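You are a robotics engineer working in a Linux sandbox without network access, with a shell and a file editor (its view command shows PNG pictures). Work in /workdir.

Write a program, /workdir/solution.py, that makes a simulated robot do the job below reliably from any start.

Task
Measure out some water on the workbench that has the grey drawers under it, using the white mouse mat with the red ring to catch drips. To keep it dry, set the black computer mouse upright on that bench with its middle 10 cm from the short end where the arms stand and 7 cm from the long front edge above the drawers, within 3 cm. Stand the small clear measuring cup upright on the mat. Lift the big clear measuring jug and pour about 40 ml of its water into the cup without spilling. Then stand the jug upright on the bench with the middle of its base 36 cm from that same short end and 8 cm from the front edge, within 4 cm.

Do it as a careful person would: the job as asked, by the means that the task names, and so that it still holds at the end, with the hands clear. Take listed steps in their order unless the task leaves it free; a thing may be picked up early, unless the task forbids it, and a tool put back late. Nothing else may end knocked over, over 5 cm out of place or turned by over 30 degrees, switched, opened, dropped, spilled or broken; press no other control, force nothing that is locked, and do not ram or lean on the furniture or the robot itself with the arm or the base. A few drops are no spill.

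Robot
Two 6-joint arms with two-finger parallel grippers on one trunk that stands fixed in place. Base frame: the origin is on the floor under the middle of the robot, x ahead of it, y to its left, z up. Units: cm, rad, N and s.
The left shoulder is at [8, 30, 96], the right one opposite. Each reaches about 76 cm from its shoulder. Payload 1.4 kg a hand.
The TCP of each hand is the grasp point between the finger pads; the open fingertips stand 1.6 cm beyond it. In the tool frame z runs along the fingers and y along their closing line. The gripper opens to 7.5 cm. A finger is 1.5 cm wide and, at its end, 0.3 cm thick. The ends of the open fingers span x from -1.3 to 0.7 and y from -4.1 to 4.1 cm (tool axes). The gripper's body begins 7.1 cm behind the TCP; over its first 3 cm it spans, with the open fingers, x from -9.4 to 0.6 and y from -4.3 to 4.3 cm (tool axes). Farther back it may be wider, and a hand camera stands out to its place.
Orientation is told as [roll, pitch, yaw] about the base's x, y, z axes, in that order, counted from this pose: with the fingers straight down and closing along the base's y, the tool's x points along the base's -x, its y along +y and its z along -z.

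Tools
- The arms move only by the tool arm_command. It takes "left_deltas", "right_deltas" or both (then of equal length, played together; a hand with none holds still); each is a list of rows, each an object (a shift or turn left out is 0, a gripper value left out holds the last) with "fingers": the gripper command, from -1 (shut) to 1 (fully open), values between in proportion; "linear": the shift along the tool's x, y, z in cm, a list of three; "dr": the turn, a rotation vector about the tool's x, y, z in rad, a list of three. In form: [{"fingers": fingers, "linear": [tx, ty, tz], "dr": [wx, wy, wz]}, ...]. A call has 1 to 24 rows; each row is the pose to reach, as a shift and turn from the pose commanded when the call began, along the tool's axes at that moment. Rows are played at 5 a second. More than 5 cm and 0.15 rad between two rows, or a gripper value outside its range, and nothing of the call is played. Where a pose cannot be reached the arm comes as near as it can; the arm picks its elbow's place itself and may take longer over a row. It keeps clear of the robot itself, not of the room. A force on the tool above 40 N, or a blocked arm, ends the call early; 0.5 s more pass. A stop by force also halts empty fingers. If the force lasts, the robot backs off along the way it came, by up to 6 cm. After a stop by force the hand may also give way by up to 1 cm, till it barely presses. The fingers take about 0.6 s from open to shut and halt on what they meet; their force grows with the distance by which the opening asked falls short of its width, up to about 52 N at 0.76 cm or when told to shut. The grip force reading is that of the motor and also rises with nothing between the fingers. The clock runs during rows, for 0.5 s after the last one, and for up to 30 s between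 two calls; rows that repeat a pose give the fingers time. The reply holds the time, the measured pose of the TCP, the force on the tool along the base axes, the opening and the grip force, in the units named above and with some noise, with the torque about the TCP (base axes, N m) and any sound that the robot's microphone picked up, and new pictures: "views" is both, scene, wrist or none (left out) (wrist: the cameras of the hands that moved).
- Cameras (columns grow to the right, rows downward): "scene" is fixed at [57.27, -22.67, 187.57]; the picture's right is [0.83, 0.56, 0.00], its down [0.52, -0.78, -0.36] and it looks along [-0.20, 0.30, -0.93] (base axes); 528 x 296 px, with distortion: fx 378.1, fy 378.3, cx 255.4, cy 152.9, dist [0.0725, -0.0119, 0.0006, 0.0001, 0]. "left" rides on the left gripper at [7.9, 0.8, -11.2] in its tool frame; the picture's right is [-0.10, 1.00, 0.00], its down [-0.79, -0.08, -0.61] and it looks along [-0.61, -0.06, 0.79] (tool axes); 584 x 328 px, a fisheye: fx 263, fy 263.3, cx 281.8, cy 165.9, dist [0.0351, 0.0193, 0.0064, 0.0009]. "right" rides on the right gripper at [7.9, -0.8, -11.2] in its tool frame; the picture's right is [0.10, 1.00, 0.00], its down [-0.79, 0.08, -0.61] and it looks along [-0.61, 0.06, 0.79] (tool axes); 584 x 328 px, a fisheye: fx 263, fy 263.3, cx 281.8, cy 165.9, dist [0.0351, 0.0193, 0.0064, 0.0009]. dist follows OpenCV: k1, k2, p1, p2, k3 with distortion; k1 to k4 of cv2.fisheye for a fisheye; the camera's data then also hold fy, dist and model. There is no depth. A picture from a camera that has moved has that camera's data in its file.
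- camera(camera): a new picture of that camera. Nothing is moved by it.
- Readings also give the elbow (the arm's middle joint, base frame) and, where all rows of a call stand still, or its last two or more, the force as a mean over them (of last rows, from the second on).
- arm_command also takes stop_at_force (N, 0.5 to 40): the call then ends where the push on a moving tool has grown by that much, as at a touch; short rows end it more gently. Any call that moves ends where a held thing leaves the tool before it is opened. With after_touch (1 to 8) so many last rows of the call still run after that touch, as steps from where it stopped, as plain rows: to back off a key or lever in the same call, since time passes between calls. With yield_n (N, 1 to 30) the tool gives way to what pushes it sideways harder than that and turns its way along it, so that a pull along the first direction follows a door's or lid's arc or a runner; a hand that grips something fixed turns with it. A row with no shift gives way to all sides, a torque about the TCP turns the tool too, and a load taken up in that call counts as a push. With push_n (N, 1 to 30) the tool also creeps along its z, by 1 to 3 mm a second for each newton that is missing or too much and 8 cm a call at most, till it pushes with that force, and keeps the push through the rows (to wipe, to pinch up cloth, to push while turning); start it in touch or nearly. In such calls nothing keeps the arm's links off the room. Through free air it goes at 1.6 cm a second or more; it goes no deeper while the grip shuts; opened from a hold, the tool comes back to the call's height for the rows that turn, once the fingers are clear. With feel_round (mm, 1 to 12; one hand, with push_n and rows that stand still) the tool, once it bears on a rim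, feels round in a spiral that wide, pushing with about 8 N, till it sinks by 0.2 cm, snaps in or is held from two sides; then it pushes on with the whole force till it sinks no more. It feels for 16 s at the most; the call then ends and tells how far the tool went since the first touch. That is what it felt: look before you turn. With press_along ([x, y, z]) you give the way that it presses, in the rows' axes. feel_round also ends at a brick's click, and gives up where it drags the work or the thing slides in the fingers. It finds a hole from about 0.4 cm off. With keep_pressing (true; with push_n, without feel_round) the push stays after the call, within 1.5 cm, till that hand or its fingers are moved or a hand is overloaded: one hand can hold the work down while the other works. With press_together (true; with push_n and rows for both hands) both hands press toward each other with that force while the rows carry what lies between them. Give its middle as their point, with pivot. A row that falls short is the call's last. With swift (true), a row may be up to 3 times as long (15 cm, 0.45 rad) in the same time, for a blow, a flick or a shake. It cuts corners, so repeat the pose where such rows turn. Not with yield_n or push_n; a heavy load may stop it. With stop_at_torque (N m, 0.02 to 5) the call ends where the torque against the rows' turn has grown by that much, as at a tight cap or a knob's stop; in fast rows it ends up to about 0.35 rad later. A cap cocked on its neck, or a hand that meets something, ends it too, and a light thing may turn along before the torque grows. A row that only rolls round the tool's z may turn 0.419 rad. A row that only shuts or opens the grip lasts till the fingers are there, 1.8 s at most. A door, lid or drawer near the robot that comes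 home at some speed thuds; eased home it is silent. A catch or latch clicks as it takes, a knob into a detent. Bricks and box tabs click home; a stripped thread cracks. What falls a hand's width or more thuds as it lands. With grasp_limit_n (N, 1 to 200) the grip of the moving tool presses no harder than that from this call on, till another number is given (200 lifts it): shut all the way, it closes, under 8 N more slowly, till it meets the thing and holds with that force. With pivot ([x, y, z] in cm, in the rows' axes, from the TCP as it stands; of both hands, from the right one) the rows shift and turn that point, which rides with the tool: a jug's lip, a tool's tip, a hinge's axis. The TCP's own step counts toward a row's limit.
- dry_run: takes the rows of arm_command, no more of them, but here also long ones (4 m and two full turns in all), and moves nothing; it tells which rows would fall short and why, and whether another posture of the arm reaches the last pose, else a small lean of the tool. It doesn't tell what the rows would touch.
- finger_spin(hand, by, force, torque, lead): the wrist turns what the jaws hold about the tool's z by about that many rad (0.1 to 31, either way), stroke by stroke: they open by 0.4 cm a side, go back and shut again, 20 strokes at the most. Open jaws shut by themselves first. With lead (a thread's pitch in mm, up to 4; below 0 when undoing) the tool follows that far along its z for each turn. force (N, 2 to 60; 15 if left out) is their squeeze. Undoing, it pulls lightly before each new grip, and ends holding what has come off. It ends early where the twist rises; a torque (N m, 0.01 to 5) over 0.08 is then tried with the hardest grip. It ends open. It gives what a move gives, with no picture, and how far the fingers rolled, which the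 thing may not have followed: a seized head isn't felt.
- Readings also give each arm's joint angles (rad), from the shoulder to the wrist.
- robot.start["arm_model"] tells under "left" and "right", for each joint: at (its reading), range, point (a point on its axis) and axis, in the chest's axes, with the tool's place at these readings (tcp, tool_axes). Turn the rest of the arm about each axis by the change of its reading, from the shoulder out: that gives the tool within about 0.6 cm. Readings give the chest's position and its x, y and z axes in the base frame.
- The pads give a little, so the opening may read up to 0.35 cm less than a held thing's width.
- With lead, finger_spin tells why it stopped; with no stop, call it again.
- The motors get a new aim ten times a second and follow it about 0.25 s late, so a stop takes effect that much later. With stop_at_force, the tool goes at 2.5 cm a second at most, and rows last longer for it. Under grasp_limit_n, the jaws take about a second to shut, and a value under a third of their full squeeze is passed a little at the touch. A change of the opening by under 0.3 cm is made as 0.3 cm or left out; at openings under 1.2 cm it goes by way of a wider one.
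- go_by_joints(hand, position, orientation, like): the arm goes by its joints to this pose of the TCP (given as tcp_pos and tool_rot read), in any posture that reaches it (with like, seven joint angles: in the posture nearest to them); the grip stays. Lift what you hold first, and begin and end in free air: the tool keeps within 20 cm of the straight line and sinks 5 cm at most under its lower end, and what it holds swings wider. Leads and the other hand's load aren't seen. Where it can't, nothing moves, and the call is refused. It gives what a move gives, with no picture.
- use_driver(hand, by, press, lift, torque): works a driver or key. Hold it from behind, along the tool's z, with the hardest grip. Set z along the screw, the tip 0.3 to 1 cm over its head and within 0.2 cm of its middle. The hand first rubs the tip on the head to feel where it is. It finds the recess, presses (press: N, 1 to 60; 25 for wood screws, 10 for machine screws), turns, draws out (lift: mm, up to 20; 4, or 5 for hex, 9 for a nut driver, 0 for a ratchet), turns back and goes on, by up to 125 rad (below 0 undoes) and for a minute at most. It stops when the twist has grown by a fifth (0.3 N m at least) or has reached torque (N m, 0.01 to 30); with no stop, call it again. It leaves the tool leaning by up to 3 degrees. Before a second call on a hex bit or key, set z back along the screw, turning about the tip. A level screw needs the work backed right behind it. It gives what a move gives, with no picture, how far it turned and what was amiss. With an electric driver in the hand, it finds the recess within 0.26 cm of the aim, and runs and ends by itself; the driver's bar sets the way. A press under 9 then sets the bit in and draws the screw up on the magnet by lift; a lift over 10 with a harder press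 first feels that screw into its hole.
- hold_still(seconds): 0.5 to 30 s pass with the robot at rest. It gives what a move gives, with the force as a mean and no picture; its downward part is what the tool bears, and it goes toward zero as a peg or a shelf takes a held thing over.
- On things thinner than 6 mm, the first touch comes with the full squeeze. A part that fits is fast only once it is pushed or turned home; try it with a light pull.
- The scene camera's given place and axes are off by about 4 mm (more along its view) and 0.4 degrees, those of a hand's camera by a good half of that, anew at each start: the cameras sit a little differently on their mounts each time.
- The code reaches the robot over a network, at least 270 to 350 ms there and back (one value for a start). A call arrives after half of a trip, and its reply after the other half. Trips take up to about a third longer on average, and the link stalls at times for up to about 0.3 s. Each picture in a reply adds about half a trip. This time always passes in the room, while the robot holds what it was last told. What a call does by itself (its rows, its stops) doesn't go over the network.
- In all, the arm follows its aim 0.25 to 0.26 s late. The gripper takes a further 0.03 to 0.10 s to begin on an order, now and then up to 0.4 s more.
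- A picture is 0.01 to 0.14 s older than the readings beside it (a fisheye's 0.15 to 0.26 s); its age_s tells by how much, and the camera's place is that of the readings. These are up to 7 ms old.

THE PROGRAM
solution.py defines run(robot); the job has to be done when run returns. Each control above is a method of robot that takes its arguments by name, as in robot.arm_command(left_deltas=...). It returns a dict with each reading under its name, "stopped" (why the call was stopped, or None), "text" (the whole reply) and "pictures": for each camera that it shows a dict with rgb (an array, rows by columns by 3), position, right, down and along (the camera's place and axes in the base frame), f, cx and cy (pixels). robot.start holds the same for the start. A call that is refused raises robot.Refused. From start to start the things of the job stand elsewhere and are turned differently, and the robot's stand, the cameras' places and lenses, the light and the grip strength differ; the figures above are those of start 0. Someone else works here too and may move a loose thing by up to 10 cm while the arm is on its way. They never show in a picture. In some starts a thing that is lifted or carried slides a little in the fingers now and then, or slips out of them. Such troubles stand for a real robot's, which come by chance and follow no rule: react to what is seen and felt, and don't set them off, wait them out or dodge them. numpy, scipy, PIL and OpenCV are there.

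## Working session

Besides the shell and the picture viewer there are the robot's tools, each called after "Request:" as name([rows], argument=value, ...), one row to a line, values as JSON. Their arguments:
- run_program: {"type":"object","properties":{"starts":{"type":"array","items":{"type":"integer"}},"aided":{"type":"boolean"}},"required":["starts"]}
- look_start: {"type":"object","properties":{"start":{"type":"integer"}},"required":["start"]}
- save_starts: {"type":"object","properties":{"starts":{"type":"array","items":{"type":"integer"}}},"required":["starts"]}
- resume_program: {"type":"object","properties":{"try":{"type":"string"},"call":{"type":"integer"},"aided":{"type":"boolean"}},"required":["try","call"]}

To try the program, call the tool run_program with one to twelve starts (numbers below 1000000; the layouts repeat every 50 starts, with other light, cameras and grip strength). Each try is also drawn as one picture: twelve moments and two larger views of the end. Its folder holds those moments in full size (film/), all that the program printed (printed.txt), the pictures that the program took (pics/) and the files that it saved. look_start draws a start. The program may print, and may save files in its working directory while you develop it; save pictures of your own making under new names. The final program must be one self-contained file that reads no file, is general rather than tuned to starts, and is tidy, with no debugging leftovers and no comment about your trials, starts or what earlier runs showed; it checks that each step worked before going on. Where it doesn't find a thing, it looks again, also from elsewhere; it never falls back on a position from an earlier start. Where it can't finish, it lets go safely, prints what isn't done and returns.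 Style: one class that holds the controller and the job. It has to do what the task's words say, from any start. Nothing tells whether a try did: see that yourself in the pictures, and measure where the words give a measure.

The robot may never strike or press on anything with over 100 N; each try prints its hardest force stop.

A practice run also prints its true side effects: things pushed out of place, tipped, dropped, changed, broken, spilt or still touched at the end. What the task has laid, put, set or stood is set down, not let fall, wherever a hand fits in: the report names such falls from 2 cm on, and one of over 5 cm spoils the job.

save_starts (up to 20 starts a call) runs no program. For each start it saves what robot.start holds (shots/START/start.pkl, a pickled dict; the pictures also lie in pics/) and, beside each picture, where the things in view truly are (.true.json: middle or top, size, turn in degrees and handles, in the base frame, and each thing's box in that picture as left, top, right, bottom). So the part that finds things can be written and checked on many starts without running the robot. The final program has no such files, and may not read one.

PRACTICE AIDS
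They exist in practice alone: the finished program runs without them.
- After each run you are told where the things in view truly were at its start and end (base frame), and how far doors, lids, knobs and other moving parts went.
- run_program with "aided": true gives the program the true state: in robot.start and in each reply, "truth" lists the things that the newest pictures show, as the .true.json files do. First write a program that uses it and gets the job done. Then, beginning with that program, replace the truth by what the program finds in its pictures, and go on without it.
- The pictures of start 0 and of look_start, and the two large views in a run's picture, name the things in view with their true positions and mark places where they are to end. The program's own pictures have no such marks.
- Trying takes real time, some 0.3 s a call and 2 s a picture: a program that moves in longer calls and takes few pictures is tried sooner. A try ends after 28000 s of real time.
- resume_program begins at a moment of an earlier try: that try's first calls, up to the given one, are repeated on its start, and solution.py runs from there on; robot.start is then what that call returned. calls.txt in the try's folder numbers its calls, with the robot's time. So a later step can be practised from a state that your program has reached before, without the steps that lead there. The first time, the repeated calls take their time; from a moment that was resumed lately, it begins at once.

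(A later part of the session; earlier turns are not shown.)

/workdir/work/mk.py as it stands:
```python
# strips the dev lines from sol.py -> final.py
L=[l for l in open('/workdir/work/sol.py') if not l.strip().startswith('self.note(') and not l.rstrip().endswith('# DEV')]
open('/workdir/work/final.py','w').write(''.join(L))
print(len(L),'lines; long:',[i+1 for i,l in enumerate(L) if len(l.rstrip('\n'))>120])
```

View /workdir/work/a.png

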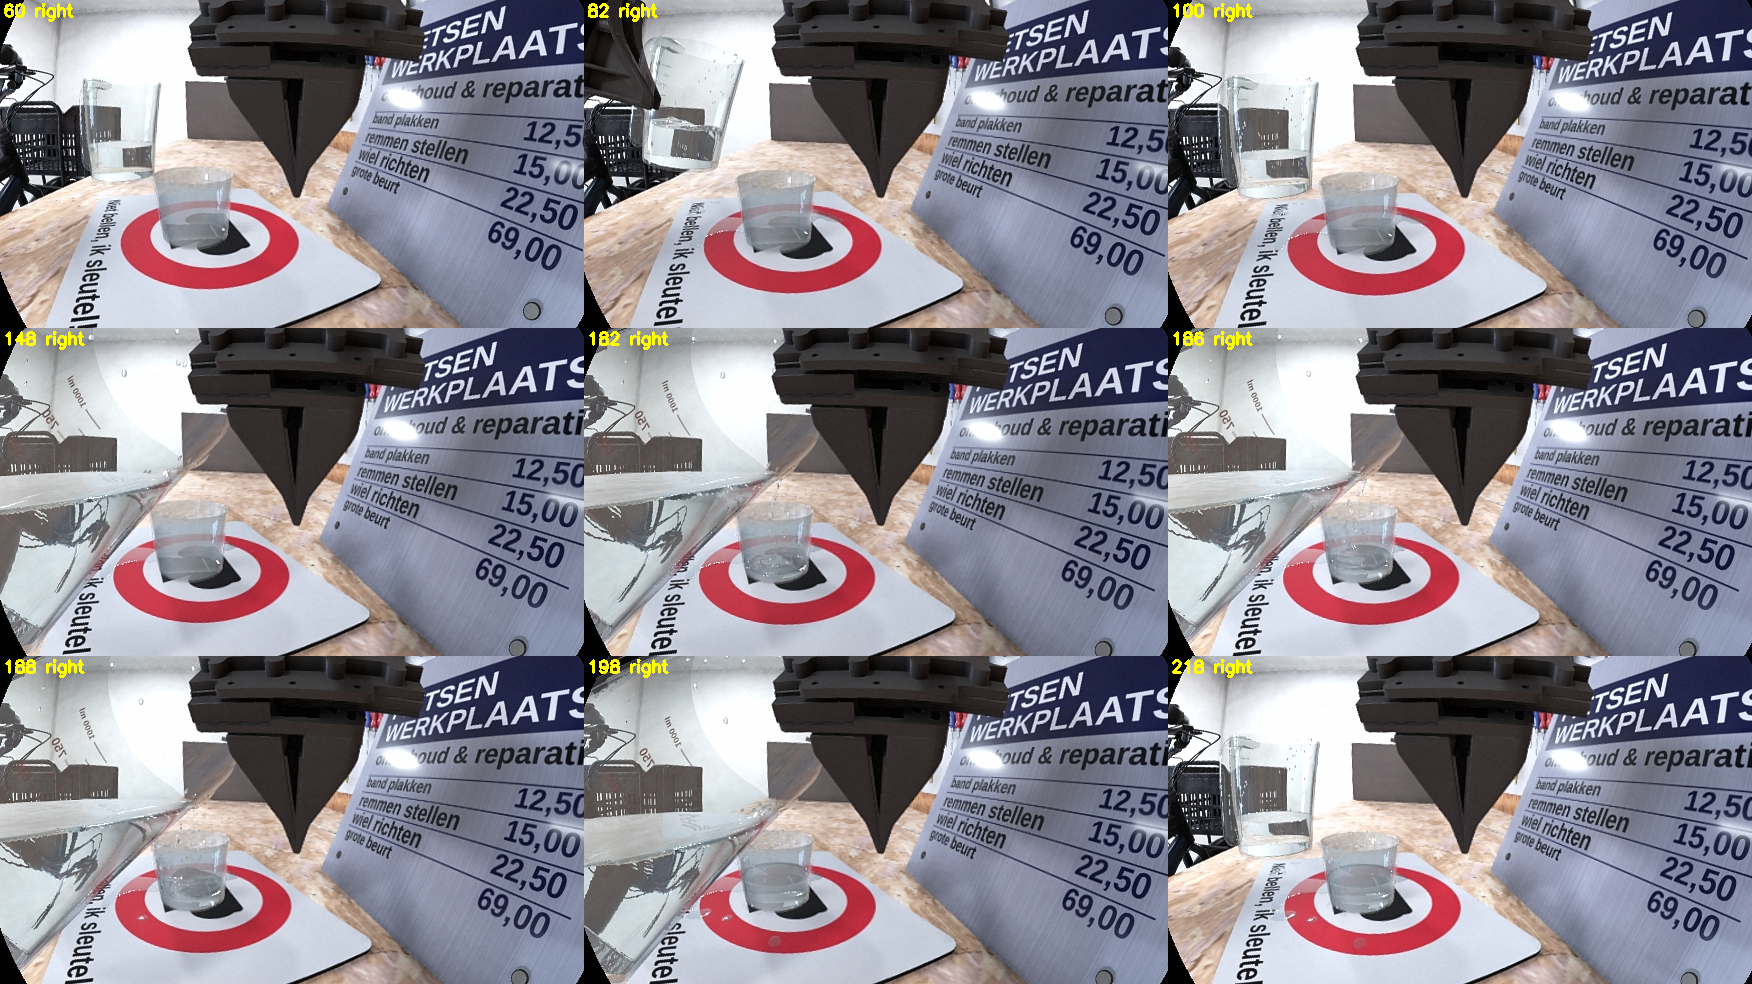

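```bash
cd /workdir/work; ls; python mk.py; wc -l final.py; sed -n 1,420p final.py
```

```text
__pycache__
a.png
c5.pkl
cam.py
cases.pkl
cf.py
cf2.py
cf3.py
cmp.py
cupdata.py
cups.pkl
dev.py
devsol.py
en.py
exp.py
exp2.py
fe.py
final.py
g2.py
h2.py
h3.py
h4.py
h5.py
h6.py
h7.py
hd.pkl
hd.py
hv.py
ik.py
j.png
jf.py
jf2.py
job.py
kin.py
lg.py
loc.py
lp.py
m0.png
m1.png
m2.png
m3.png
m4.png
mk.py
mont.py
mv.py
no.py
old
pud.py
reg.pkl
renote.py
show.py
sl.py
sm.py
sol.py
sol012.py
sol014.py
sol018.py
sol019.py
sol020.py
sp.py
sv.pkl
sv.py
sv2.pkl
sv2.py
t.png
t1.py
t2.py
t3.py
t4.py
t5.py
t6.py
t7.py
t8.py
t9.py
tc.py
tf.py
tf2.py
tg.py
tg2.py
tg3.py
th.py
tj.py
tk.py
tk2.py
tl.py
tp.py
tp2.py
tr.py
tv1.py
tv2.py
tv3.py
tv4.py
tw.py
vis.py
wrap.py
1231 lines; long: []
1231 final.py
"""Measure out water on the workbench: set the mouse aside, stand the cup on the mat, pour, and stand the jug.

The fixed camera's picture of the bench serves as a map. Each view from a hand is placed on that map by the bench's
pattern, which also calibrates that arm. Things are found by fitting their outlines to such views. The left hand moves
the mouse and pours from the jug; the right hand places the cup and then watches the water rise in it.

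Units are cm, rad, N, s and ml. A pose is a place p and a matrix of axes R in the robot's base frame.
"""
from contextlib import suppress
from functools import partial
from types import SimpleNamespace

import cv2
import numpy as np
from scipy.ndimage import gaussian_filter1d, maximum_filter1d, uniform_filter1d
from scipy.optimize import least_squares
from scipy.spatial.transform import Rotation

DEG = np.pi / 180
UP = np.array([0.0, 0.0, 1.0])

# The job. Goals are measured from the top's short end and front edge; the drawers stand a little proud of that edge.
MOUSE_GOAL = (10.0, 5.7)
JUG_GOAL = (36.0, 6.7)
WANTED_ML = 40.0
ATTEMPTS = 6

# The things. Sections are (half length, half width, height); the jug's spout points along its x.
BENCH_Z = 92.0
MAT_Z = BENCH_Z + 0.3
MAT_HALF = np.array([11.85, 9.35])
RING_RADIUS = 6.9
MOUSE_SECTIONS = [(5.0, 2.7, 0.0), (5.2, 2.9, 1.1), (4.5, 2.8, 1.9), (3.5, 2.3, 2.7), (2.4, 1.6, 3.3), (1.0, 0.7, 3.7)]
CUP_SECTIONS = [(2.5, 2.5, 0.0), (3.0, 3.0, 5.0)]
JUG_BASE = 5.0
JUG_HEIGHT = 14.5
JUG_SECTIONS = [(4.7, 4.7, 0.0), (JUG_BASE, JUG_BASE, 0.4), (5.95, 5.95, JUG_HEIGHT)]
JUG_LIP = np.array([7.15, 0.0, JUG_HEIGHT])
JUG_MIDDLE = np.array([-0.8, 0.0, 6.5])
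JUG_WEIGHT = 1.8
HANDLE_REACH = 9.5
HANDLE_HALF = (0.45, 1.1)
HANDLE_PATH = [(9.38, 3.8), (9.65, 11.5), (9.51, 12.23), (9.09, 12.84), (8.48, 13.26), (7.75, 13.4), (6.4, 13.4)]
STREAM_LAG = 1.6

# The finger gaps at which each thing is held, and how far the jug is apt to shift and turn in the grip.
MOUSE_WIDTHS = (4.3, 6.8)
CUP_WIDTHS = (4.6, 6.6)
HANDLE_WIDTHS = (0.6, 2.6)
JUG_PLAY = np.array([0.45, 0.45, 0.6, 2.5 * DEG, 1.2 * DEG, 2.0 * DEG])

# The robot. An arm's errors are six joint offsets, the map's shift, and the shift and turn of its camera's mount.
JOINTS = [0, 1, 3, 4, 5, 6]
STIFFNESS = np.array([8000, 8000, 8000, 1000, 1000, 1000])
ERROR_SPREAD = np.r_[np.array([0.6, 0.7, 0.5, 2.8, 1.6, 1.7]) * DEG, 0.6, 0.6, 0.15, [0.2] * 3, [0.28 * DEG] * 3]
FINGERS_DOWN = np.diag([-1.0, 1.0, -1.0])
FINGERTIP = np.array([0.7, 0.0, 1.6])
CAMERA_CORNER = np.array([9.4, 0.0, -12.0])
WIDEST = 7.5

# Colours as brightness and two hues, and the greys toward which a clear wall draws what lies behind it.
LIGHT_AND_HUE = np.array([[1 / 3, 2, -1], [1 / 3, 0, 2], [1 / 3, -2, -1]])
WALL_GREYS = np.array([[light, warmth, 0.0] for light in (0.5, 0.7) for warmth in (-0.06, 0.1)])


# ---- Geometry ----

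def rot(vector):
    return Rotation.from_rotvec(vector).as_matrix()


def rotvec(matrix):
    return Rotation.from_matrix(matrix).as_rotvec()


def heading(angle):
    return np.array([np.cos(angle), np.sin(angle), 0.0])


def bearing(vector):
    return np.arctan2(vector[1], vector[0])


def wrap(angle):
    return (angle + np.pi) % (2 * np.pi) - np.pi


def unit(vectors):
    return vectors / np.maximum(np.linalg.norm(vectors, axis=-1, keepdims=True), 1e-9)


def grid(half, step):
    a = np.arange(-half, half + step / 2, step)
    return np.stack(np.meshgrid(a, a, [0.0]), -1).reshape(-1, 3)


def rings(sections, power=2.0, count=72):
    """Points of a solid given by its sections, which are ellipses or, with a higher power, fuller."""
    a = np.linspace(0, 2 * np.pi, count, endpoint=False)
    x, y = (np.sign(c) * abs(c) ** (2 / power) for c in (np.cos(a), np.sin(a)))
    return np.vstack([np.c_[rx * x, ry * y, np.full(count, z)] for rx, ry, z in sections])


def evenly(path, lengths, count, closed=False):
    """Points spaced evenly along a path whose pieces count for these lengths."""
    marks = np.r_[0, np.cumsum(lengths)]
    at = np.linspace(0, marks[-1], count, endpoint=not closed)
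    return np.stack([np.interp(at, marks, column) for column in path.T], 1)


# ---- Shapes and water ----

def cup_bore(height):
    return 2.4 + 0.1 * height


def cup_volume(level):
    """Millilitres in the cup when the water stands this high above its foot."""
    depth = max(level - 0.2, 0.0)
    low, high = cup_bore(0), cup_bore(depth)
    return np.pi * depth * (low * low + low * high + high * high) / 3


def jug_bore(height):
    return 4.85 + height / JUG_HEIGHT


def jug_cells():
    """Points spread evenly through the inside of the jug, and the volume that each stands for."""
    low, high = np.array([-6, -6, 0.25]), np.array([6, 6, JUG_HEIGHT])
    cells = np.random.default_rng(0).uniform(low, high, (60000, 3))
    return cells[np.hypot(cells[:, 0], cells[:, 1]) < jug_bore(cells[:, 2])], np.prod(high - low) / len(cells)


def jug_axes(spout, tilt):
    return rot(spout * UP) @ rot([0, tilt, 0])


def jug_water(volume, R):
    """For the jug turned by R: the middle of its water, and the surface's height over its foot."""
    height, filled = JUG_CELLS @ R[2], int(volume / JUG_CELL)
    level = np.partition(height, filled)[filled]
    return JUG_CELLS[height <= level].mean(0), level


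def brim_tilt(volume):
    """The tilt at which this much water reaches the jug's lip."""
    for tilt in np.arange(20, 90, 0.25) * DEG:
        R = jug_axes(0, tilt)
        if jug_water(volume, R)[1] > JUG_LIP @ R[2]:
            return tilt
    raise RuntimeError("the jug holds too little water")


def water_disc(level):
    return rings([(jug_bore(level), jug_bore(level), level)])


MAT = np.array([[x * MAT_HALF[0], y * MAT_HALF[1], 0] for x in (-1, 1) for y in (-1, 1)])
MOUSE = rings(MOUSE_SECTIONS, power=2.5)
CUP = rings(CUP_SECTIONS)
JUG = rings(JUG_SECTIONS)
JUG_RIM = rings(JUG_SECTIONS[-1:], count=120)[12:-12]
JUG_CELLS, JUG_CELL = jug_cells()
HANDLE = evenly(np.insert(HANDLE_PATH, 1, 0, axis=1), np.linalg.norm(np.diff(HANDLE_PATH, axis=0), axis=1), 72)
FINGERS = np.array([[x, side * thick, z] for z, thick, top in ((1.6, 0.17, -1.3), (-1.0, 0.6, -3.5))
                    for x in (top, 0.7) for side in (-1, 1)])


# ---- Cameras ----

def make_view(picture):
    """A picture with its camera's pose and lens, its logarithm and the mask of its well-lit pixels."""
    rgb = picture["rgb"]
    axes = np.array([picture["right"], picture["down"], picture["along"]], float).T
    log = np.log(rgb.astype(np.float32) + 12)
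    light = cv2.GaussianBlur(rgb.max(2).astype(np.float32), (0, 0), 1.0)
    return SimpleNamespace(
        rgb=rgb, log=log, p=np.array(picture["position"], float), R=Rotation.from_matrix(axes).as_matrix(),
        f=np.array([picture["f"], picture["fy"]]), c=np.array([picture["cx"], picture["cy"]]),
        k=np.array(picture["dist"], float), fisheye=picture["model"] == "fisheye",
        warmest=float(np.percentile((log[..., 0] - log[..., 2])[light > np.percentile(light, 60)], 85)),
        lit=light > 0.38 * np.percentile(light, 95))


def lens(view, directions):
    """The pixel of each direction given in the camera's axes."""
    (x, y, z), k = np.moveaxis(directions, -1, 0), view.k
    if view.fisheye:
        r = np.hypot(x, y) + 1e-9
        t = np.arctan2(r, z)
        t2 = t * t
        g = t * (1 + t2 * (k[0] + t2 * (k[1] + t2 * (k[2] + t2 * k[3])))) / r
        a, b = x * g, y * g
    else:
        x, y = x / z, y / z
        r2 = np.minimum(x * x + y * y, 2.5)
        g = 1 + r2 * (k[0] + r2 * (k[1] + r2 * k[4]))
        a = x * g + 2 * k[2] * x * y + k[3] * (r2 + 2 * x * x)
        b = y * g + k[2] * (r2 + 2 * y * y) + 2 * k[3] * x * y
    return np.stack([a, b], -1) * view.f + view.c


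def pixel_rays(view):
    """The direction of every pixel of a fisheye picture, in the camera's axes."""
    h, w = view.rgb.shape[:2]
    a = (np.stack(np.meshgrid(np.arange(w), np.arange(h)), -1) - view.c) / view.f
    r = np.linalg.norm(a, axis=-1) + 1e-9
    t = np.linspace(0, 1.6, 400)
    t = np.interp(r, t * np.polyval(np.r_[view.k[::-1], 1], t * t), t)
    return np.dstack([a * (np.sin(t) / r)[..., None], np.cos(t)])


def project(view, points):
    return lens(view, (points - view.p) @ view.R)


def sample(view, image, points, method=cv2.INTER_LINEAR):
    """The image's values where the view shows these points; NaN outside the picture."""
    uv = project(view, points).astype(np.float32).reshape(-1, points.shape[-2], 2)
    parts = [cv2.remap(image, uv[i:i + 30000], None, method, borderValue=(np.nan,) * 4)
             for i in range(0, len(uv), 30000)]
    return np.concatenate(parts).reshape(points.shape[:-1] + image.shape[2:])


def top_view(view, image, origin, angle, rows, columns):
    """The image laid flat at the origin's height, with rows along `angle` and columns to the right of it."""
    points = origin + rows[:, None, None] * heading(angle) + columns[None, :, None] * heading(angle - 90 * DEG)
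    return sample(view, image, points)


def grain(image, mask, blur):
    """The fine pattern of an image within a mask."""
    weight = mask.astype(np.float32)
    image = np.where(mask, image, 0).astype(np.float32)
    fine, coarse = (cv2.GaussianBlur(image, (0, 0), s) / (cv2.GaussianBlur(weight, (0, 0), s) + 1e-4)
                    for s in (blur, 6))
    return np.clip((fine - coarse) * weight, -0.1, 0.1)


def match_patches(drawn, seen, usable, size, reach):
    """Rows of (x, y, x found, y found, likeness) for the patches of `drawn` that recur in `seen`."""
    seen = cv2.copyMakeBorder(seen, reach, reach, reach, reach, cv2.BORDER_CONSTANT)
    found = []
    for y in range(size, drawn.shape[0] - size, size):
        for x in range(size + 6, drawn.shape[1] - size - 6, size):
            patch = np.s_[y - size:y + size + 1, x - size:x + size + 1]
            if not usable[y, x] or usable[patch].mean() < 0.6:
                continue
            near = seen[y - size:y + size + 1 + 2 * reach, x - size:x + size + 1 + 2 * reach]
            fit = cv2.matchTemplate(near, drawn[patch], cv2.TM_CCOEFF_NORMED)
            _, peak, _, (i, j) = cv2.minMaxLoc(fit)
            if peak > 0.45 and 0 < i < 2 * reach and 0 < j < 2 * reach:
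                di, dj = ((a - b) / (2 * (a + b - 2 * peak) - 1e-9)
                          for a, b in ((fit[j, i - 1], fit[j, i + 1]), (fit[j - 1, i], fit[j + 1, i])))
                found.append((x, y, x + i - reach + di, y + j - reach + dj, peak))
    return np.array(found).reshape(-1, 5)


def register(view, scene, surface):
    """Correct a hand view's pose by the bench's pattern in the scene view.

    Returns the information matrix of the new pose, or None if too little of the pattern is recognised."""
    rays, grey = pixel_rays(view), view.log.mean(2)
    pattern = np.where(scene.lit, scene.log.mean(2), np.nan).astype(np.float32)
    free = cv2.erode(view.lit.astype(np.uint8), np.ones((3, 3))) > 0
    prior = np.repeat([1 / 1.5 ** 2, 1 / 0.08 ** 2], 3)
    p, R = view.p, view.R
    for reach, blur, size in ((36, 1.6, 20), (10, 1.3, 14), (4, 1.0, 12), (3, 1.0, 12)):
        points, usable = surface(p, rays @ R.T)
        drawn = sample(scene, pattern, points, cv2.INTER_CUBIC)
        usable &= np.isfinite(drawn)
        found = match_patches(grain(drawn, usable, 0.7 * blur), grain(grey, free, blur), usable, size, reach)
        if len(found) < 8:
            return None
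        shifts = found[:, 2:4] - found[:, :2]
        apart = np.linalg.norm(shifts[:, None] - shifts, axis=2)
        found = found[apart[((apart < 8) * found[:, 4] ** 2).sum(1).argmax()] < 16]
        world = points[found[:, 1].astype(int), found[:, 0].astype(int)]
        for spread in (30, 10, 5, 3, 2, 2) if reach > 10 else (4, 2, 1, 1, 1):
            uv = lens(view, (world - p) @ R)
            error = found[:, 2:4] - uv
            nudged = [lens(view, (world - p - 1e-4 * e[:3]) @ rot(1e-4 * e[3:]) @ R) for e in np.eye(6)]
            jacobian = (np.stack(nudged, -1) - uv[..., None]) / 1e-4
            weight = found[:, 4] ** 2 / (1 + (error ** 2).sum(1) / spread ** 2)
            information = np.einsum("n,nki,nkj->ij", weight, jacobian, jacobian) + np.diag(prior)
            pull = np.einsum("n,nki,nk->i", weight, jacobian, error) - prior * np.r_[p - view.p, rotvec(R @ view.R.T)]
            step = np.linalg.solve(information, pull)
            p, R = p + step[:3], rot(step[3:]) @ R
    if (np.linalg.norm(error, axis=1) < 1.2).sum() < 25:
        return None
    view.p, view.R = p, R
    return information


# ---- Finding things ----

def outline(view, cloud, count=96):
    """Evenly spaced points on a convex body's outline as the view sees it, and their outward normals."""
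    rays = cloud - view.p
    ahead = unit(rays.mean(0))
    across = unit(np.cross(ahead, [0.48, 0.6, 0.64]))
    flat = (rays / (rays @ ahead)[:, None]) @ np.array([across, np.cross(ahead, across)]).T
    hull = cv2.convexHull((1000 * flat).astype(np.float32), returnPoints=False)[:, 0]
    hull = np.r_[hull, hull[0]]
    points = evenly(cloud[hull], np.linalg.norm(np.diff(flat[hull], axis=0), axis=1), count, closed=True)
    normals = unit(np.cross(np.roll(points, -1, 0) - np.roll(points, 1, 0), points - view.p))
    return points, normals * np.sign(((points - cloud.mean(0)) * normals).sum(1, keepdims=True))


def tone(view, blur, kind):
    """The image in which a "black" thing, a body of "water" or a clear "wall" shows best."""
    def soft(image):
        return cv2.GaussianBlur(image.astype(np.float32), (0, 0), max(blur, 0.6))

    if kind == "wall":
        return soft(view.rgb @ LIGHT_AND_HUE / np.percentile(view.rgb[..., 1], 90))
    if kind == "water":
        image = (view.log.mean(2) + np.minimum(view.log[..., 0] - view.log[..., 2], view.warmest)) / 0.2
        return np.where(view.lit, soft(image), np.float32("nan"))
    light = view.log.max(2)
    return soft(np.clip((light - np.percentile(light, 90) + 1.15) / 0.6, 0, 1))


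def edge_score(view, image, cloud, shifts, reach, kind=None):
    """For each shift of the body, how well the image changes across its outline as that kind of thing makes it.

    A clear wall draws what lies behind it toward grey; the other kinds are darker than their background."""
    points, normals = outline(view, cloud)
    moved = points + shifts[:, None]
    outer, inner = (sample(view, image, moved + side * reach * normals) for side in (1, -1))
    if kind == "wall":
        outer, inner = (x.reshape(len(shifts), 32, -1, 3).mean(2) for x in (outer, inner))
        bare = ((inner - outer) ** 2).sum(2)
        veiled = ((inner - 0.65 * outer - 0.35 * WALL_GREYS[:, None, None]) ** 2).sum(3)
        gain = np.where(inner[..., 0] < 0.3, -0.7, (bare - veiled) / (bare + veiled + 0.01))
        return np.nan_to_num(gain).mean(2).max(0)
    step = np.clip(np.nan_to_num(outer - inner), -2, 2).reshape(len(shifts), 16, -1).mean(2)
    score = np.clip(step, -1, 1).mean(1)
    if kind == "black":
        score -= np.nan_to_num(sample(view, image, moved - 0.35 * (points - points.mean(0)))).mean(1)
    return score


def search(views, cloud, kind, centre, half, step, angles=(0.0,), allowed=None, spare=0):
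    """Best (fit, place, angle) of a body standing within `half` of `centre`, by its outline in the views.

    The `spare` views that show it worst are left out."""
    reach = max(0.16 if kind == "wall" else 0.25, 0.9 * step)
    images = [tone(view, 0.5 * reach * view.f[0] / np.linalg.norm(view.p - centre), kind) for view in views]
    places = centre + grid(half, step)
    if allowed is not None:
        places = places[allowed(places)]
    tiles = np.round((places - centre) / 9) @ [1000, 1, 0]
    best = (-1.0, centre, angles[0])
    for tile in np.unique(tiles):
        batch = places[tiles == tile]
        middle = batch.mean(0)
        for angle in angles:
            body = cloud @ rot(angle * UP).T + middle
            scores = [edge_score(view, image, body, batch - middle, reach, kind) for view, image in zip(views, images)]
            scores = np.sort(scores, 0)[spare:].mean(0)
            if scores.max() > best[0]:
                best = (scores.max(), batch[scores.argmax()], angle)
    return best


def find_ring(view):
    """How well a red ring fits at the mat's height, and its middle."""
    red = np.clip(view.log[..., 0] - view.log[..., 1] - 0.45, 0, 0.4) * view.lit * 2.5
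    rows, columns = np.arange(10, 100, 0.5), np.arange(-50, 50, 0.5)
    top = np.nan_to_num(top_view(view, red.astype(np.float32), MAT_Z * UP, 0, rows, columns))
    r = np.linalg.norm(grid(10, 0.5), axis=1).reshape(41, 41)
    ring = abs(r - RING_RADIUS) < 0.7
    rest = (abs(r - RING_RADIUS) > 1.6) & (r < 10)
    fit = cv2.filter2D(top, -1, ring / ring.sum() - rest / rest.sum())
    i, j = np.unravel_index(fit.argmax(), fit.shape)
    return fit[i, j], np.array([rows[i], -columns[j], MAT_Z])


def find_mat(view):
    """How well the red ring fits, and the middle and the long axis of the white mat that bears it."""
    fit, centre = find_ring(view)
    colour = cv2.GaussianBlur(view.log[..., 0] - view.log[..., 2], (0, 0), 1.0) / 0.35
    angles = np.arange(-180, 0, 5) * DEG
    for half, step, reach in ((2.0, 0.5, 0.8), (0.6, 0.15, 0.35)):
        shifts = grid(half, step)
        scores = np.array([edge_score(view, colour, MAT @ rot(t * UP).T + centre, shifts, reach) for t in angles])
        k, n = np.unravel_index(scores.argmax(), scores.shape)
        centre, angle = centre + shifts[n], angles[k]
        angles = angle + np.arange(-4, 4.1, 1) * DEG
    return fit, centre, angle


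def wood_likeness(view, mat):
    """An image that is near 1 where the picture looks like the bench round the mat."""
    log = cv2.GaussianBlur(view.log, (0, 0), 0.7)
    looks = np.dstack([log.mean(2) / 0.45, (log[..., 0] - log[..., 2]) / 0.3])
    usual = np.nanmedian(sample(view, looks, mat + rings([(r, r, 0) for r in (16, 18, 20)])), 0)
    return np.exp(-((looks - usual) ** 2).sum(2)).astype(np.float32)


def find_bench(view, wood):
    """How well the top's outline fits, its corner between short end and front edge, and that edge's direction."""
    def best(angles, centre, half, step, reach):
        a = np.arange(-half - reach, half + 55, step)
        d = int(round(reach / step))
        n, short, long = int(2 * half / step) + d, int(35 / step), int(50 / step)
        found = []
        for angle in angles:
            top = top_view(view, wood, centre, angle, a, a)
            end = np.nan_to_num(np.roll(top, -d, 0) - np.roll(top, d, 0)).cumsum(1)
            front = np.nan_to_num(np.roll(top, -d, 1) - np.roll(top, d, 1)).cumsum(0)
            score = end[d:n, d + short:n + short] - end[d:n, d:n] + front[d + long:n + long, d:n] - front[d:n, d:n]
            i, j = np.unravel_index(score.argmax(), score.shape)
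            corner = centre + a[i + d] * heading(angle) + a[j + d] * heading(angle - 90 * DEG)
            found.append((score[i, j] / (short + long), corner, angle))
        return max(found, key=lambda item: item[0])

    _, rough, direction = best(np.arange(0, 91, 2) * DEG, np.array([25.0, 0.0, BENCH_Z]), 30, 0.5, 1.0)
```

```bash
cd /workdir/work; sed -n 420,820p final.py
```

```text
    _, rough, direction = best(np.arange(0, 91, 2) * DEG, np.array([25.0, 0.0, BENCH_Z]), 30, 0.5, 1.0)
    return best(direction + np.arange(-2, 2.1, 0.25) * DEG, rough, 1.5, 0.15, 0.45)


def find_fingertip(view):
    """For a view placed in the tool's frame: how well the shut fingers fit, and the direction of their tip."""
    shifts = grid(1.2, 0.04)[:, ::-1]
    scores = edge_score(view, tone(view, 0.6, "black"), FINGERS, shifts, 0.12)
    return scores.max(), unit((FINGERTIP + shifts[scores.argmax()] - view.p) @ view.R)


def handle_scores(view, foot, angles):
    """For each direction of the jug's handle, how clearly the view shows the dark lines along its two sides there."""
    axes = rot(angles[:, None] * UP).transpose(0, 2, 1)
    middle = foot + HANDLE @ axes
    across = unit(np.cross(np.gradient(middle, axis=1), middle - view.p))
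    broadside = (across * axes[:, 1:2]).sum(2, keepdims=True) ** 2
    half = np.sqrt(HANDLE_HALF[0] ** 2 * (1 - broadside) + HANDLE_HALF[1] ** 2 * broadside)
    lines = np.stack([middle - half * across, middle + half * across])
    sight = (foot - view.p) * [1, 1, 0]
    aside = unit(np.cross(sight, UP))
    offset = abs((lines - foot) @ aside) * (sight @ sight) / ((lines - view.p) @ sight)
    clear_of_wall = abs(offset - 5.5) > 0.8
    image = cv2.GaussianBlur(view.log.mean(2), (0, 0), 0.5)
    scores = []
    for shift in (-0.12, 0, 0.12):
        left, line, right = (sample(view, image, lines + shift * aside + k * across) for k in (-0.3, 0, 0.3))
        darker = np.nan_to_num(np.stack([left - line, right - line]) * clear_of_wall)
        darker = darker.reshape(2, 2, len(angles), -1, 8).mean(4)
        scores.append(np.clip((darker.min(0) + darker.mean(0)) / 0.12, -1, 1).mean((0, 2)))
    return np.max(scores, 0)


# ---- Watching the pour ----

def jug_contours(view, foot, R, level):
    """Short runs of points on the jug's outline, its rim and its water's edge, and their normals in this view."""
    points, normals = outline(view, JUG @ R.T + foot, 192)
    circle = rings([(1, 1, 0)], count=120)
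    rise = circle @ R[2]
    height = (level - jug_bore(0) * rise) / (R[2, 2] + rise / JUG_HEIGHT)
    water = (circle * jug_bore(height)[:, None] + height[:, None] * UP) @ R.T + foot
    curves = [JUG_RIM @ R.T + foot, water]
    kept = np.r_[(points - foot) @ R[:, 2] < JUG_HEIGHT - 0.2, np.ones(len(JUG_RIM), bool), abs(height - 7) < 6.5]
    normals = np.vstack([normals] + [unit(np.cross(np.gradient(curve, axis=0), curve - view.p)) for curve in curves])
    return (x.reshape(-1, 6, 3)[kept.reshape(-1, 6).all(1)] for x in (np.vstack([points] + curves), normals))


def new_edges(view, bare, points, normals):
    """For each run of points: the edges up to 3 cm beside it that the view `bare` lacks, its middle and normal."""
    pixel = np.linalg.norm(points.mean((0, 1)) - view.p) / view.f[0] / 0.05
    across = points[:, :, None] + np.linspace(-3, 3, 121)[:, None] * normals[:, :, None]
    now, before = (pixel * gaussian_filter1d(sample(v, v.log, across).mean(1), pixel, axis=1, order=1)
                   for v in (view, bare))
    edges = np.minimum(np.linalg.norm(now - before, axis=2), 1.5 * np.linalg.norm(now, axis=2))
    usual = uniform_filter1d(np.nan_to_num(edges), int(12 * pixel) | 1, axis=1)
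    return np.nan_to_num(np.clip(edges / (usual + 0.004) - 0.8, -0.5, 1.5)), points.mean(1), unit(normals.mean(1))


def slid(grip, foot, R, slip):
    """The jug's foot and axes after a slip: a shift along its axes and a turn about the point where it is gripped."""
    turn = rot(R @ slip[3:])
    return grip + R @ slip[:3] + turn @ (foot - grip), turn @ R


def fit_jug(pairs, grip, foot, R, volume, slip):
    """Best (score, slip) of the held jug near this slip, from pairs of views with and without it."""
    at, axes = slid(grip, foot, R, slip)
    level = jug_water(volume, axes)[1]
    found = [new_edges(view, bare, *jug_contours(view, at, axes, level)) for view, bare in pairs]
    edges, points, normals = (np.vstack(part) for part in zip(*found))
    offsets = np.c_[normals @ R, np.cross(points - grip, normals) @ R].T / 0.05
    steps, best = JUG_PLAY * np.random.default_rng(0).normal(size=(4000, 6)), np.zeros((1, 6))
    for scale, blur, keep in ((1.4, 5, 30), (0.6, 3, 20), (0.25, 2, 10), (0.1, 1, 1)):
        guesses = np.resize(best, steps.shape) + scale * steps
        soft = gaussian_filter1d(maximum_filter1d(edges, 2 * blur - 1, axis=1), 0.5 * blur, axis=1)
        scores = soft[np.arange(len(soft)), np.clip(np.round(guesses @ offsets + 60), 0, 120).astype(int)].sum(1)
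        size = ((slip + guesses) / JUG_PLAY) ** 2
        scores -= 0.8 * size[:, [0, 1, 4, 5]].sum(1) + 2.0 * np.log1p(0.4 * size[:, 2:4].sum(1))
        best = guesses[np.argsort(-scores)[:keep]]
    return scores.max(), slip + best[0]


def water_level(view, empty, cup):
    """The height on the cup's far wall up to which the view differs from that of the empty cup.

    The two views are first matched in shift and colour by the mat before and beside the cup."""
    before, now = (cv2.GaussianBlur(v.log, (0, 0), 0.7) for v in (empty, view))
    ahead = rot(bearing(cup - empty.p) * UP)
    mat = rings([(r, r, 0) for r in np.arange(4.0, 9.1, 0.25)], count=90)
    mat = cup + mat[(mat[:, 0] < 0) | (abs(mat[:, 1]) > 4.5)] @ ahead.T
    mat = mat[np.nan_to_num(sample(empty, before, mat)[:, 0]) > 4.2]

    def change(points, match):
        shifted = SimpleNamespace(**{**vars(view), "c": view.c + match[:2]})
        return np.nan_to_num(sample(shifted, now, points) - sample(empty, before, points) - match[2:])

    def misfit(match):
        return change(mat, match).ravel()

    def slopes(match):
        return np.transpose([(misfit(match + 0.3 * e) - misfit(match - 0.3 * e)) / 0.6 for e in np.eye(5)])

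    best = least_squares(misfit, np.zeros(5), slopes, loss="cauchy", f_scale=0.04, max_nfev=6).x
    heights = np.arange(0, 3.8, 0.04)
    around = np.array([heading(a) for a in np.linspace(-50, 50, 31) * DEG]) @ ahead.T
    wall = cup + cup_bore(heights)[:, None, None] * around + heights[:, None, None] * UP
    share = np.clip((np.linalg.norm(change(wall, best), axis=2) - 0.05) / 0.08, 0, 1).mean(1)
    return heights[np.cumsum(share - 0.4).argmax()]


# ---- Kinematics ----

def forward(arm, q):
    """The TCP's place and axes at these joint angles, and the Jacobian there."""
    turns = Rotation.from_rotvec(arm.axes * (q - arm.at)[:, None]).as_matrix()
    R, t, points, axes = np.eye(3), np.zeros(3), [], []
    for point, axis, turn in zip(arm.points, arm.axes, turns):
        points.append(R @ point + t)
        axes.append(R @ axis)
        t, R = t + R @ (point - turn @ point), R @ turn
    p = R @ arm.tcp + t
    return p, R @ arm.tool, np.vstack([np.cross(axes, p - np.array(points)).T, np.transpose(axes)])


def inverse(arm, p, R, q):
    """Joint angles for a pose, or the nearest to it, found from `q`; and by how much they miss it."""
    scale = np.repeat([1.0, 20.0], 3)
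    for _ in range(80):
        at, axes, jacobian = forward(arm, q)
        error = scale * np.r_[p - at, rotvec(R @ axes.T)]
        miss = np.linalg.norm(error)
        if miss < 0.003:
            break
        jacobian = scale[:, None] * jacobian
        jacobian[:, np.where(jacobian.T @ error < 0, q <= arm.low, q >= arm.high)] = 0
        step = np.linalg.solve(jacobian.T @ jacobian + (1 + 25 * miss) * np.eye(6), jacobian.T @ error)
        q = np.clip(q + step, arm.low, arm.high)
    return q, miss


def straight_elbow(arm):
    """The elbow's reading at which the arm is stretched out; beyond it the elbow would bend the other way."""
    upper, lower = np.cross(np.diff(arm.points[1:4], axis=0), arm.axes[2])
    return arm.at[2] - np.arctan2(np.cross(upper, lower) @ arm.axes[2], upper @ lower)


def tool_axes(azimuth, pitch):
    """The tool's axes when its fingers lean from straight down by `pitch` toward `azimuth` and close level."""
    return rot(azimuth * UP) @ rot([0, -pitch, 0]) @ FINGERS_DOWN


def approach(place, azimuth, pitch, height, back=0.0):
    """The TCP's pose at a height over a place, or some way short of that."""
    return place + height * UP - back * heading(azimuth), tool_axes(azimuth, pitch)


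def hand_for(load, foot, R):
    """The TCP's pose when the held jug has this foot and these axes."""
    axes = R @ load.R.T
    return foot - axes @ load.p, axes


class Job:
    """Controls both arms and does the job. A step that goes wrong raises RuntimeError and is then begun anew."""

    def __init__(self, robot):
        self.robot, self.reply = robot, robot.start
        self.troubles = (RuntimeError, ValueError, cv2.error, robot.Refused)
        self.left, self.right = self.make_arm("left"), self.make_arm("right")
        self.scene = make_view(robot.start["pictures"]["scene"])
        self.map = self.wood = self.corner = self.front = None
        self.mat = self.mat_angle = self.mouse = self.cup = self.jug = self.level = self.spout = None
        self.watch = self.watch_read = self.bare = self.empty = self.reason = None
        self.attempt, self.regrips, self.poured, self.tilt = 0, 0, 0.0, 0.0

    # ---- Arms ----

    def make_arm(self, name):
        """An arm's model, what is known of its errors, and what it was last told."""
        start = self.robot.start
        model, chest = start["arm_model"][name], np.array(start["chest position"])
        limits = np.array(model["range"])[JOINTS]
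        arm = SimpleNamespace(
            name=name, at=np.array(model["at"])[JOINTS], low=limits[:, 0], high=limits[:, 1],
            points=np.array(model["point"])[JOINTS] + chest, axes=unit(np.array(model["axis"])[JOINTS]),
            tcp=np.array(model["tcp"]) + chest, tool=Rotation.from_matrix(np.transpose(model["tool_axes"])).as_matrix(),
            errors=np.zeros(15), sightings=[], tip=(0.27, None), trim=np.zeros(6), opening=WIDEST, load=None)
        arm.low[2] = straight_elbow(arm) + 0.05
        arm.goal = self.joints(arm)
        arm.command = p, R = forward(arm, arm.goal)[:2]
        camera = make_view(start["pictures"][name])
        arm.mount = (camera.p - p) @ R, R.T @ camera.R
        return arm

    def joints(self, arm):
        return np.array(self.reply[arm.name + "_joint angles"])[JOINTS]

    def gap(self, arm):
        return self.reply[arm.name + "_finger_gap"]

    def pose(self, arm, q=None, errors=None):
        """Where the TCP truly is at these joint readings (the latest, if none are given)."""
        errors = arm.errors if errors is None else errors
        p, R, _ = forward(arm, (self.joints(arm) if q is None else q) + errors[:6])
        return p + errors[6:9], R

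    def camera_pose(self, arm, q, errors):
        p, R = self.pose(arm, q, errors)
        return p + R @ (arm.mount[0] + errors[9:12]), R @ rot(errors[12:]) @ arm.mount[1]

    def solve(self, arm, p, R, near):
        """The joint readings at which the TCP truly has this pose, and by how much they miss it."""
        q, miss = inverse(arm, p - arm.errors[6:9], R, near + arm.errors[:6])
        return q - arm.errors[:6], miss

    def slack(self, arm, poses):
        """How far the joints stay from their limits over these poses; below 0 if one is out of reach."""
        q, least = arm.at, np.inf
        for p, R in poses:
            q, miss = self.solve(arm, p, R, q)
            least = min(least, (q - arm.low).min(), (arm.high - q).min(), 1 - 10 * miss)
        return least

    def aim(self, arm, q, share=1.0):
        """What the soft joints must be told to stand at `q` while they bear this share of the jug."""
        load = arm.load
        if load is None:
            return q + arm.trim
        _, R, jacobian = forward(arm, q + arm.errors[:6])
        middle, _ = jug_water(load.volume, R @ load.R)
        water = 0.00981 * load.volume
        moment = R @ (water * (load.p + load.R @ middle) + JUG_WEIGHT * (load.p + load.R @ JUG_MIDDLE))
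        return q + arm.trim + share * jacobian.T @ np.r_[(water + JUG_WEIGHT) * UP, np.cross(moment, UP)] / STIFFNESS

    def send(self, arm, aims, **options):
        """Play these joint aims as rows, with more put between where they lie far apart."""
        poses, (p0, R0) = [], arm.command
        for q in aims:
            p, R, _ = forward(arm, q)
            turn = rotvec(R0.T @ R)
            n = int(max(np.linalg.norm(p - p0) / 4.8, np.linalg.norm(turn) / 0.14)) + 1
            poses += [(p0 + (p - p0) * k / n, R0 @ rot(turn * k / n)) for k in range(1, n + 1)]
            p0, R0 = p, R
        fingers = 2 * arm.opening / WIDEST - 1
        while poses:
            part, poses, (p0, R0) = poses[:24], poses[24:], arm.command
            rows = [{"fingers": fingers, "linear": ((p - p0) @ R0).tolist(), "dr": rotvec(R0.T @ R).tolist()}
                    for p, R in part]
            self.reply = self.robot.arm_command(**{arm.name + "_deltas": rows}, **options)
            arm.command = part[-1]
            if self.reply["stopped"]:
                arm.goal = self.joints(arm)
                arm.command = forward(arm, arm.goal)[:2]
                raise RuntimeError(f"the {arm.name} arm was stopped: {self.reply['stopped']}")

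    def follow(self, arm, poses, still=0):
        """Go through these true poses of the TCP, and stay at the last for some rows."""
        aims, q = [], arm.goal
        for p, R in poses:
            q, miss = self.solve(arm, p, R, q)
            if miss > 5:
                raise RuntimeError(f"a pose is out of the {arm.name} arm's reach")
            aims.append(self.aim(arm, q))
        arm.goal = q
        self.send(arm, aims + aims[-1:] * still)

    def move(self, arm, p, R=None, step=3.5, turn=0.12):
        """Go in a straight line, starting and ending softly, by at most this step and turn a row."""
        p0, R0 = self.pose(arm, arm.goal)
        change = np.zeros(3) if R is None else rotvec(R0.T @ R)
        n = int(1.3 * max(np.linalg.norm(p - p0) / step, np.linalg.norm(change) / turn)) + 1
        shares = np.arange(1, n + 1) / n
        shares = shares - 0.3 * np.sin(2 * np.pi * shares) / (2 * np.pi)
        self.follow(arm, [(p0 + (p - p0) * s, R0 @ rot(change * s)) for s in shares])

    def travel(self, arm, p, R):
        """A longer move of the empty hand."""
        arm.trim = np.zeros(6)
        self.move(arm, p, R)

    def hold(self, arm, rows, **options):
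        self.send(arm, [self.aim(arm, arm.goal)] * rows, **options)

    def settle(self, arm, within=0.2, rounds=3):
        """Make up for what friction and load keep the hand short of its goal."""
        for _ in range(rounds):
            (p, R), (goal, axes) = self.pose(arm), self.pose(arm, arm.goal)
            if np.linalg.norm(p - goal) < within and np.linalg.norm(rotvec(R @ axes.T)) < 0.08 * within:
                return
            lag = arm.goal - self.joints(arm)
            trim = arm.trim + 0.9 * lag / max(abs(lag).max() / 0.1, 1)
            arm.trim = trim / max(np.linalg.norm(forward(arm, arm.goal)[2][:3] @ trim) / 3.5, 1)
            self.hold(arm, 2)

    def lower(self, arm, p, R):
        """Go down toward this pose till the hand is there or what it holds bears it."""
        self.move(arm, p, R, step=0.4)
        z, idle = self.pose(arm)[0][2], 0
        while z > p[2] and idle < 2:
            self.move(arm, self.pose(arm, arm.goal)[0] - 0.35 * UP)
            before, z = z, self.pose(arm)[0][2]
            idle = idle + 1 if before - z < 0.1 else 0
        if idle:
            self.move(arm, self.pose(arm, arm.goal)[0] + 0.35 * idle * UP)

    def grip(self, arm, opening, force=200):
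        arm.opening = opening
        self.hold(arm, 4 if opening else 7, grasp_limit_n=force)

    def check_held(self, arm, widths):
        if not widths[0] < self.gap(arm) < widths[1]:
            raise RuntimeError(f"the {arm.name} hand does not hold its thing")

    def let_go(self, arm):
        """Open the fingers and draw them back from whatever is between them."""
        self.grip(arm, min(self.gap(arm) + 2.0, WIDEST))
        p, R = self.pose(arm, arm.goal)
        self.move(arm, p - 7 * R[:, 2], step=1.2)
        self.move(arm, p - 10 * R[:, 2] + 4 * UP, step=2.5)

    def park(self, arm):
        """Take the empty hand clear of the bench, and command that pose anew in case a row has fallen short."""
        if arm.load is not None:
            raise RuntimeError("the jug could not be set down")
        aside = arm.points[0, 1] * (1 + 0.2 * (self.attempt % 2))
        self.travel(arm, np.array([30.0, aside, BENCH_Z + 14]), tool_axes(0, 25 * DEG))
        p, R = arm.command
        angles = Rotation.from_matrix(R @ FINGERS_DOWN).as_euler("xyz")
        with suppress(self.robot.Refused):
            self.reply = self.robot.go_by_joints(hand=arm.name, position=p.tolist(), orientation=angles.tolist(),
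                                                 like=list(self.reply[arm.name + "_joint angles"]))

    # ---- The bench and the cameras ----

    def survey(self, arm=None):
        """Find the mat, if need be with this arm's camera, and the bench; the scene view then serves as the map."""
        fit, mat, angle = find_mat(self.scene)
        if fit < 0.4 and arm is not None:
            ahead = np.array([50.0, 0.0, BENCH_Z])
            fit, mat, angle = find_mat(self.look_at(arm, ahead, bearing(ahead - arm.points[0]), 26, 27, 25 * DEG))
        if fit < 0.4:
            raise RuntimeError("the mat was not found")
        self.wood = wood_likeness(self.scene, mat)
        if self.map is None:
            fit, self.corner, self.front = find_bench(self.scene, self.wood)
            if fit < 0.2:
                raise RuntimeError("the bench's edges were not found")
        self.map, self.mat, self.mat_angle = self.scene, mat, angle

    def bench_point(self, along, inward):
        """The point on the bench this far from the short end and from the front edge."""
        return self.corner + along * heading(self.front) + inward * heading(self.front - 90 * DEG)

    def on_bench(self, points, margin=2.0):
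        offset = (points - self.corner) @ rot(self.front * UP)
        return (offset[..., 0] > margin) & (-offset[..., 1] > margin) & (-offset[..., 1] < 45)

    def on_mat(self, points, margin=0.0):
        return (abs(((points - self.mat) @ rot(self.mat_angle * UP))[..., :2]) < MAT_HALF - margin).all(-1)

    def footing(self, point):
        """The point on the mat or the bench under this one."""
        return np.r_[point[:2], MAT_Z if self.on_mat(point) else BENCH_Z]

    def surface(self, eye, rays):
        """Where these rays meet the mat or the bench, and which of them do."""
        drop = rays / np.minimum(rays[..., 2:], -1e-3)
        high, low = eye + drop * (MAT_Z - eye[2]), eye + drop * (BENCH_Z - eye[2])
        points = np.where(self.on_mat(high)[..., None], high, low)
        near = (rays[..., 2] < -0.12) & (np.linalg.norm(points - eye, axis=-1) < 70)
        return points, near & self.on_bench(points, 0.7)

    def look_scene(self):
        self.scene = make_view(self.robot.camera(camera="scene")["pictures"]["scene"])
        return self.scene

    def look(self, arm):
        """A view from a hand at rest, placed by the bench's pattern; each such view also calibrates the arm."""
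        for _ in range(4):
            before = self.joints(arm)
            self.hold(arm, 2, views="wrist")
            view, q = make_view(self.reply["pictures"][arm.name]), self.joints(arm)
            if abs(q - before).max() < 0.2 * DEG:
                break
        if self.gap(arm) < 0.2:
            view.p, view.R = arm.mount
            arm.tip = max(arm.tip, find_fingertip(view), key=lambda found: found[0])
        view.p, view.R = self.camera_pose(arm, q, arm.errors)
        information = None if self.map is None else register(view, self.map, self.surface)
        if information is not None:
            spread = 2.5 * np.linalg.inv(information) + np.diag(np.repeat([0.05, 0.001], 3) ** 2)
            arm.sightings.append((q, view.p, view.R, np.linalg.inv(np.linalg.cholesky(spread))))
            self.calibrate(arm)
        return view

    def calibrate(self, arm):
        """Fit the arm's errors to all placed views of its hand, and to where these show the fingertips."""
        def misfit(scaled):
            parts, errors = [scaled], scaled * ERROR_SPREAD
            if arm.tip[1] is not None:
```

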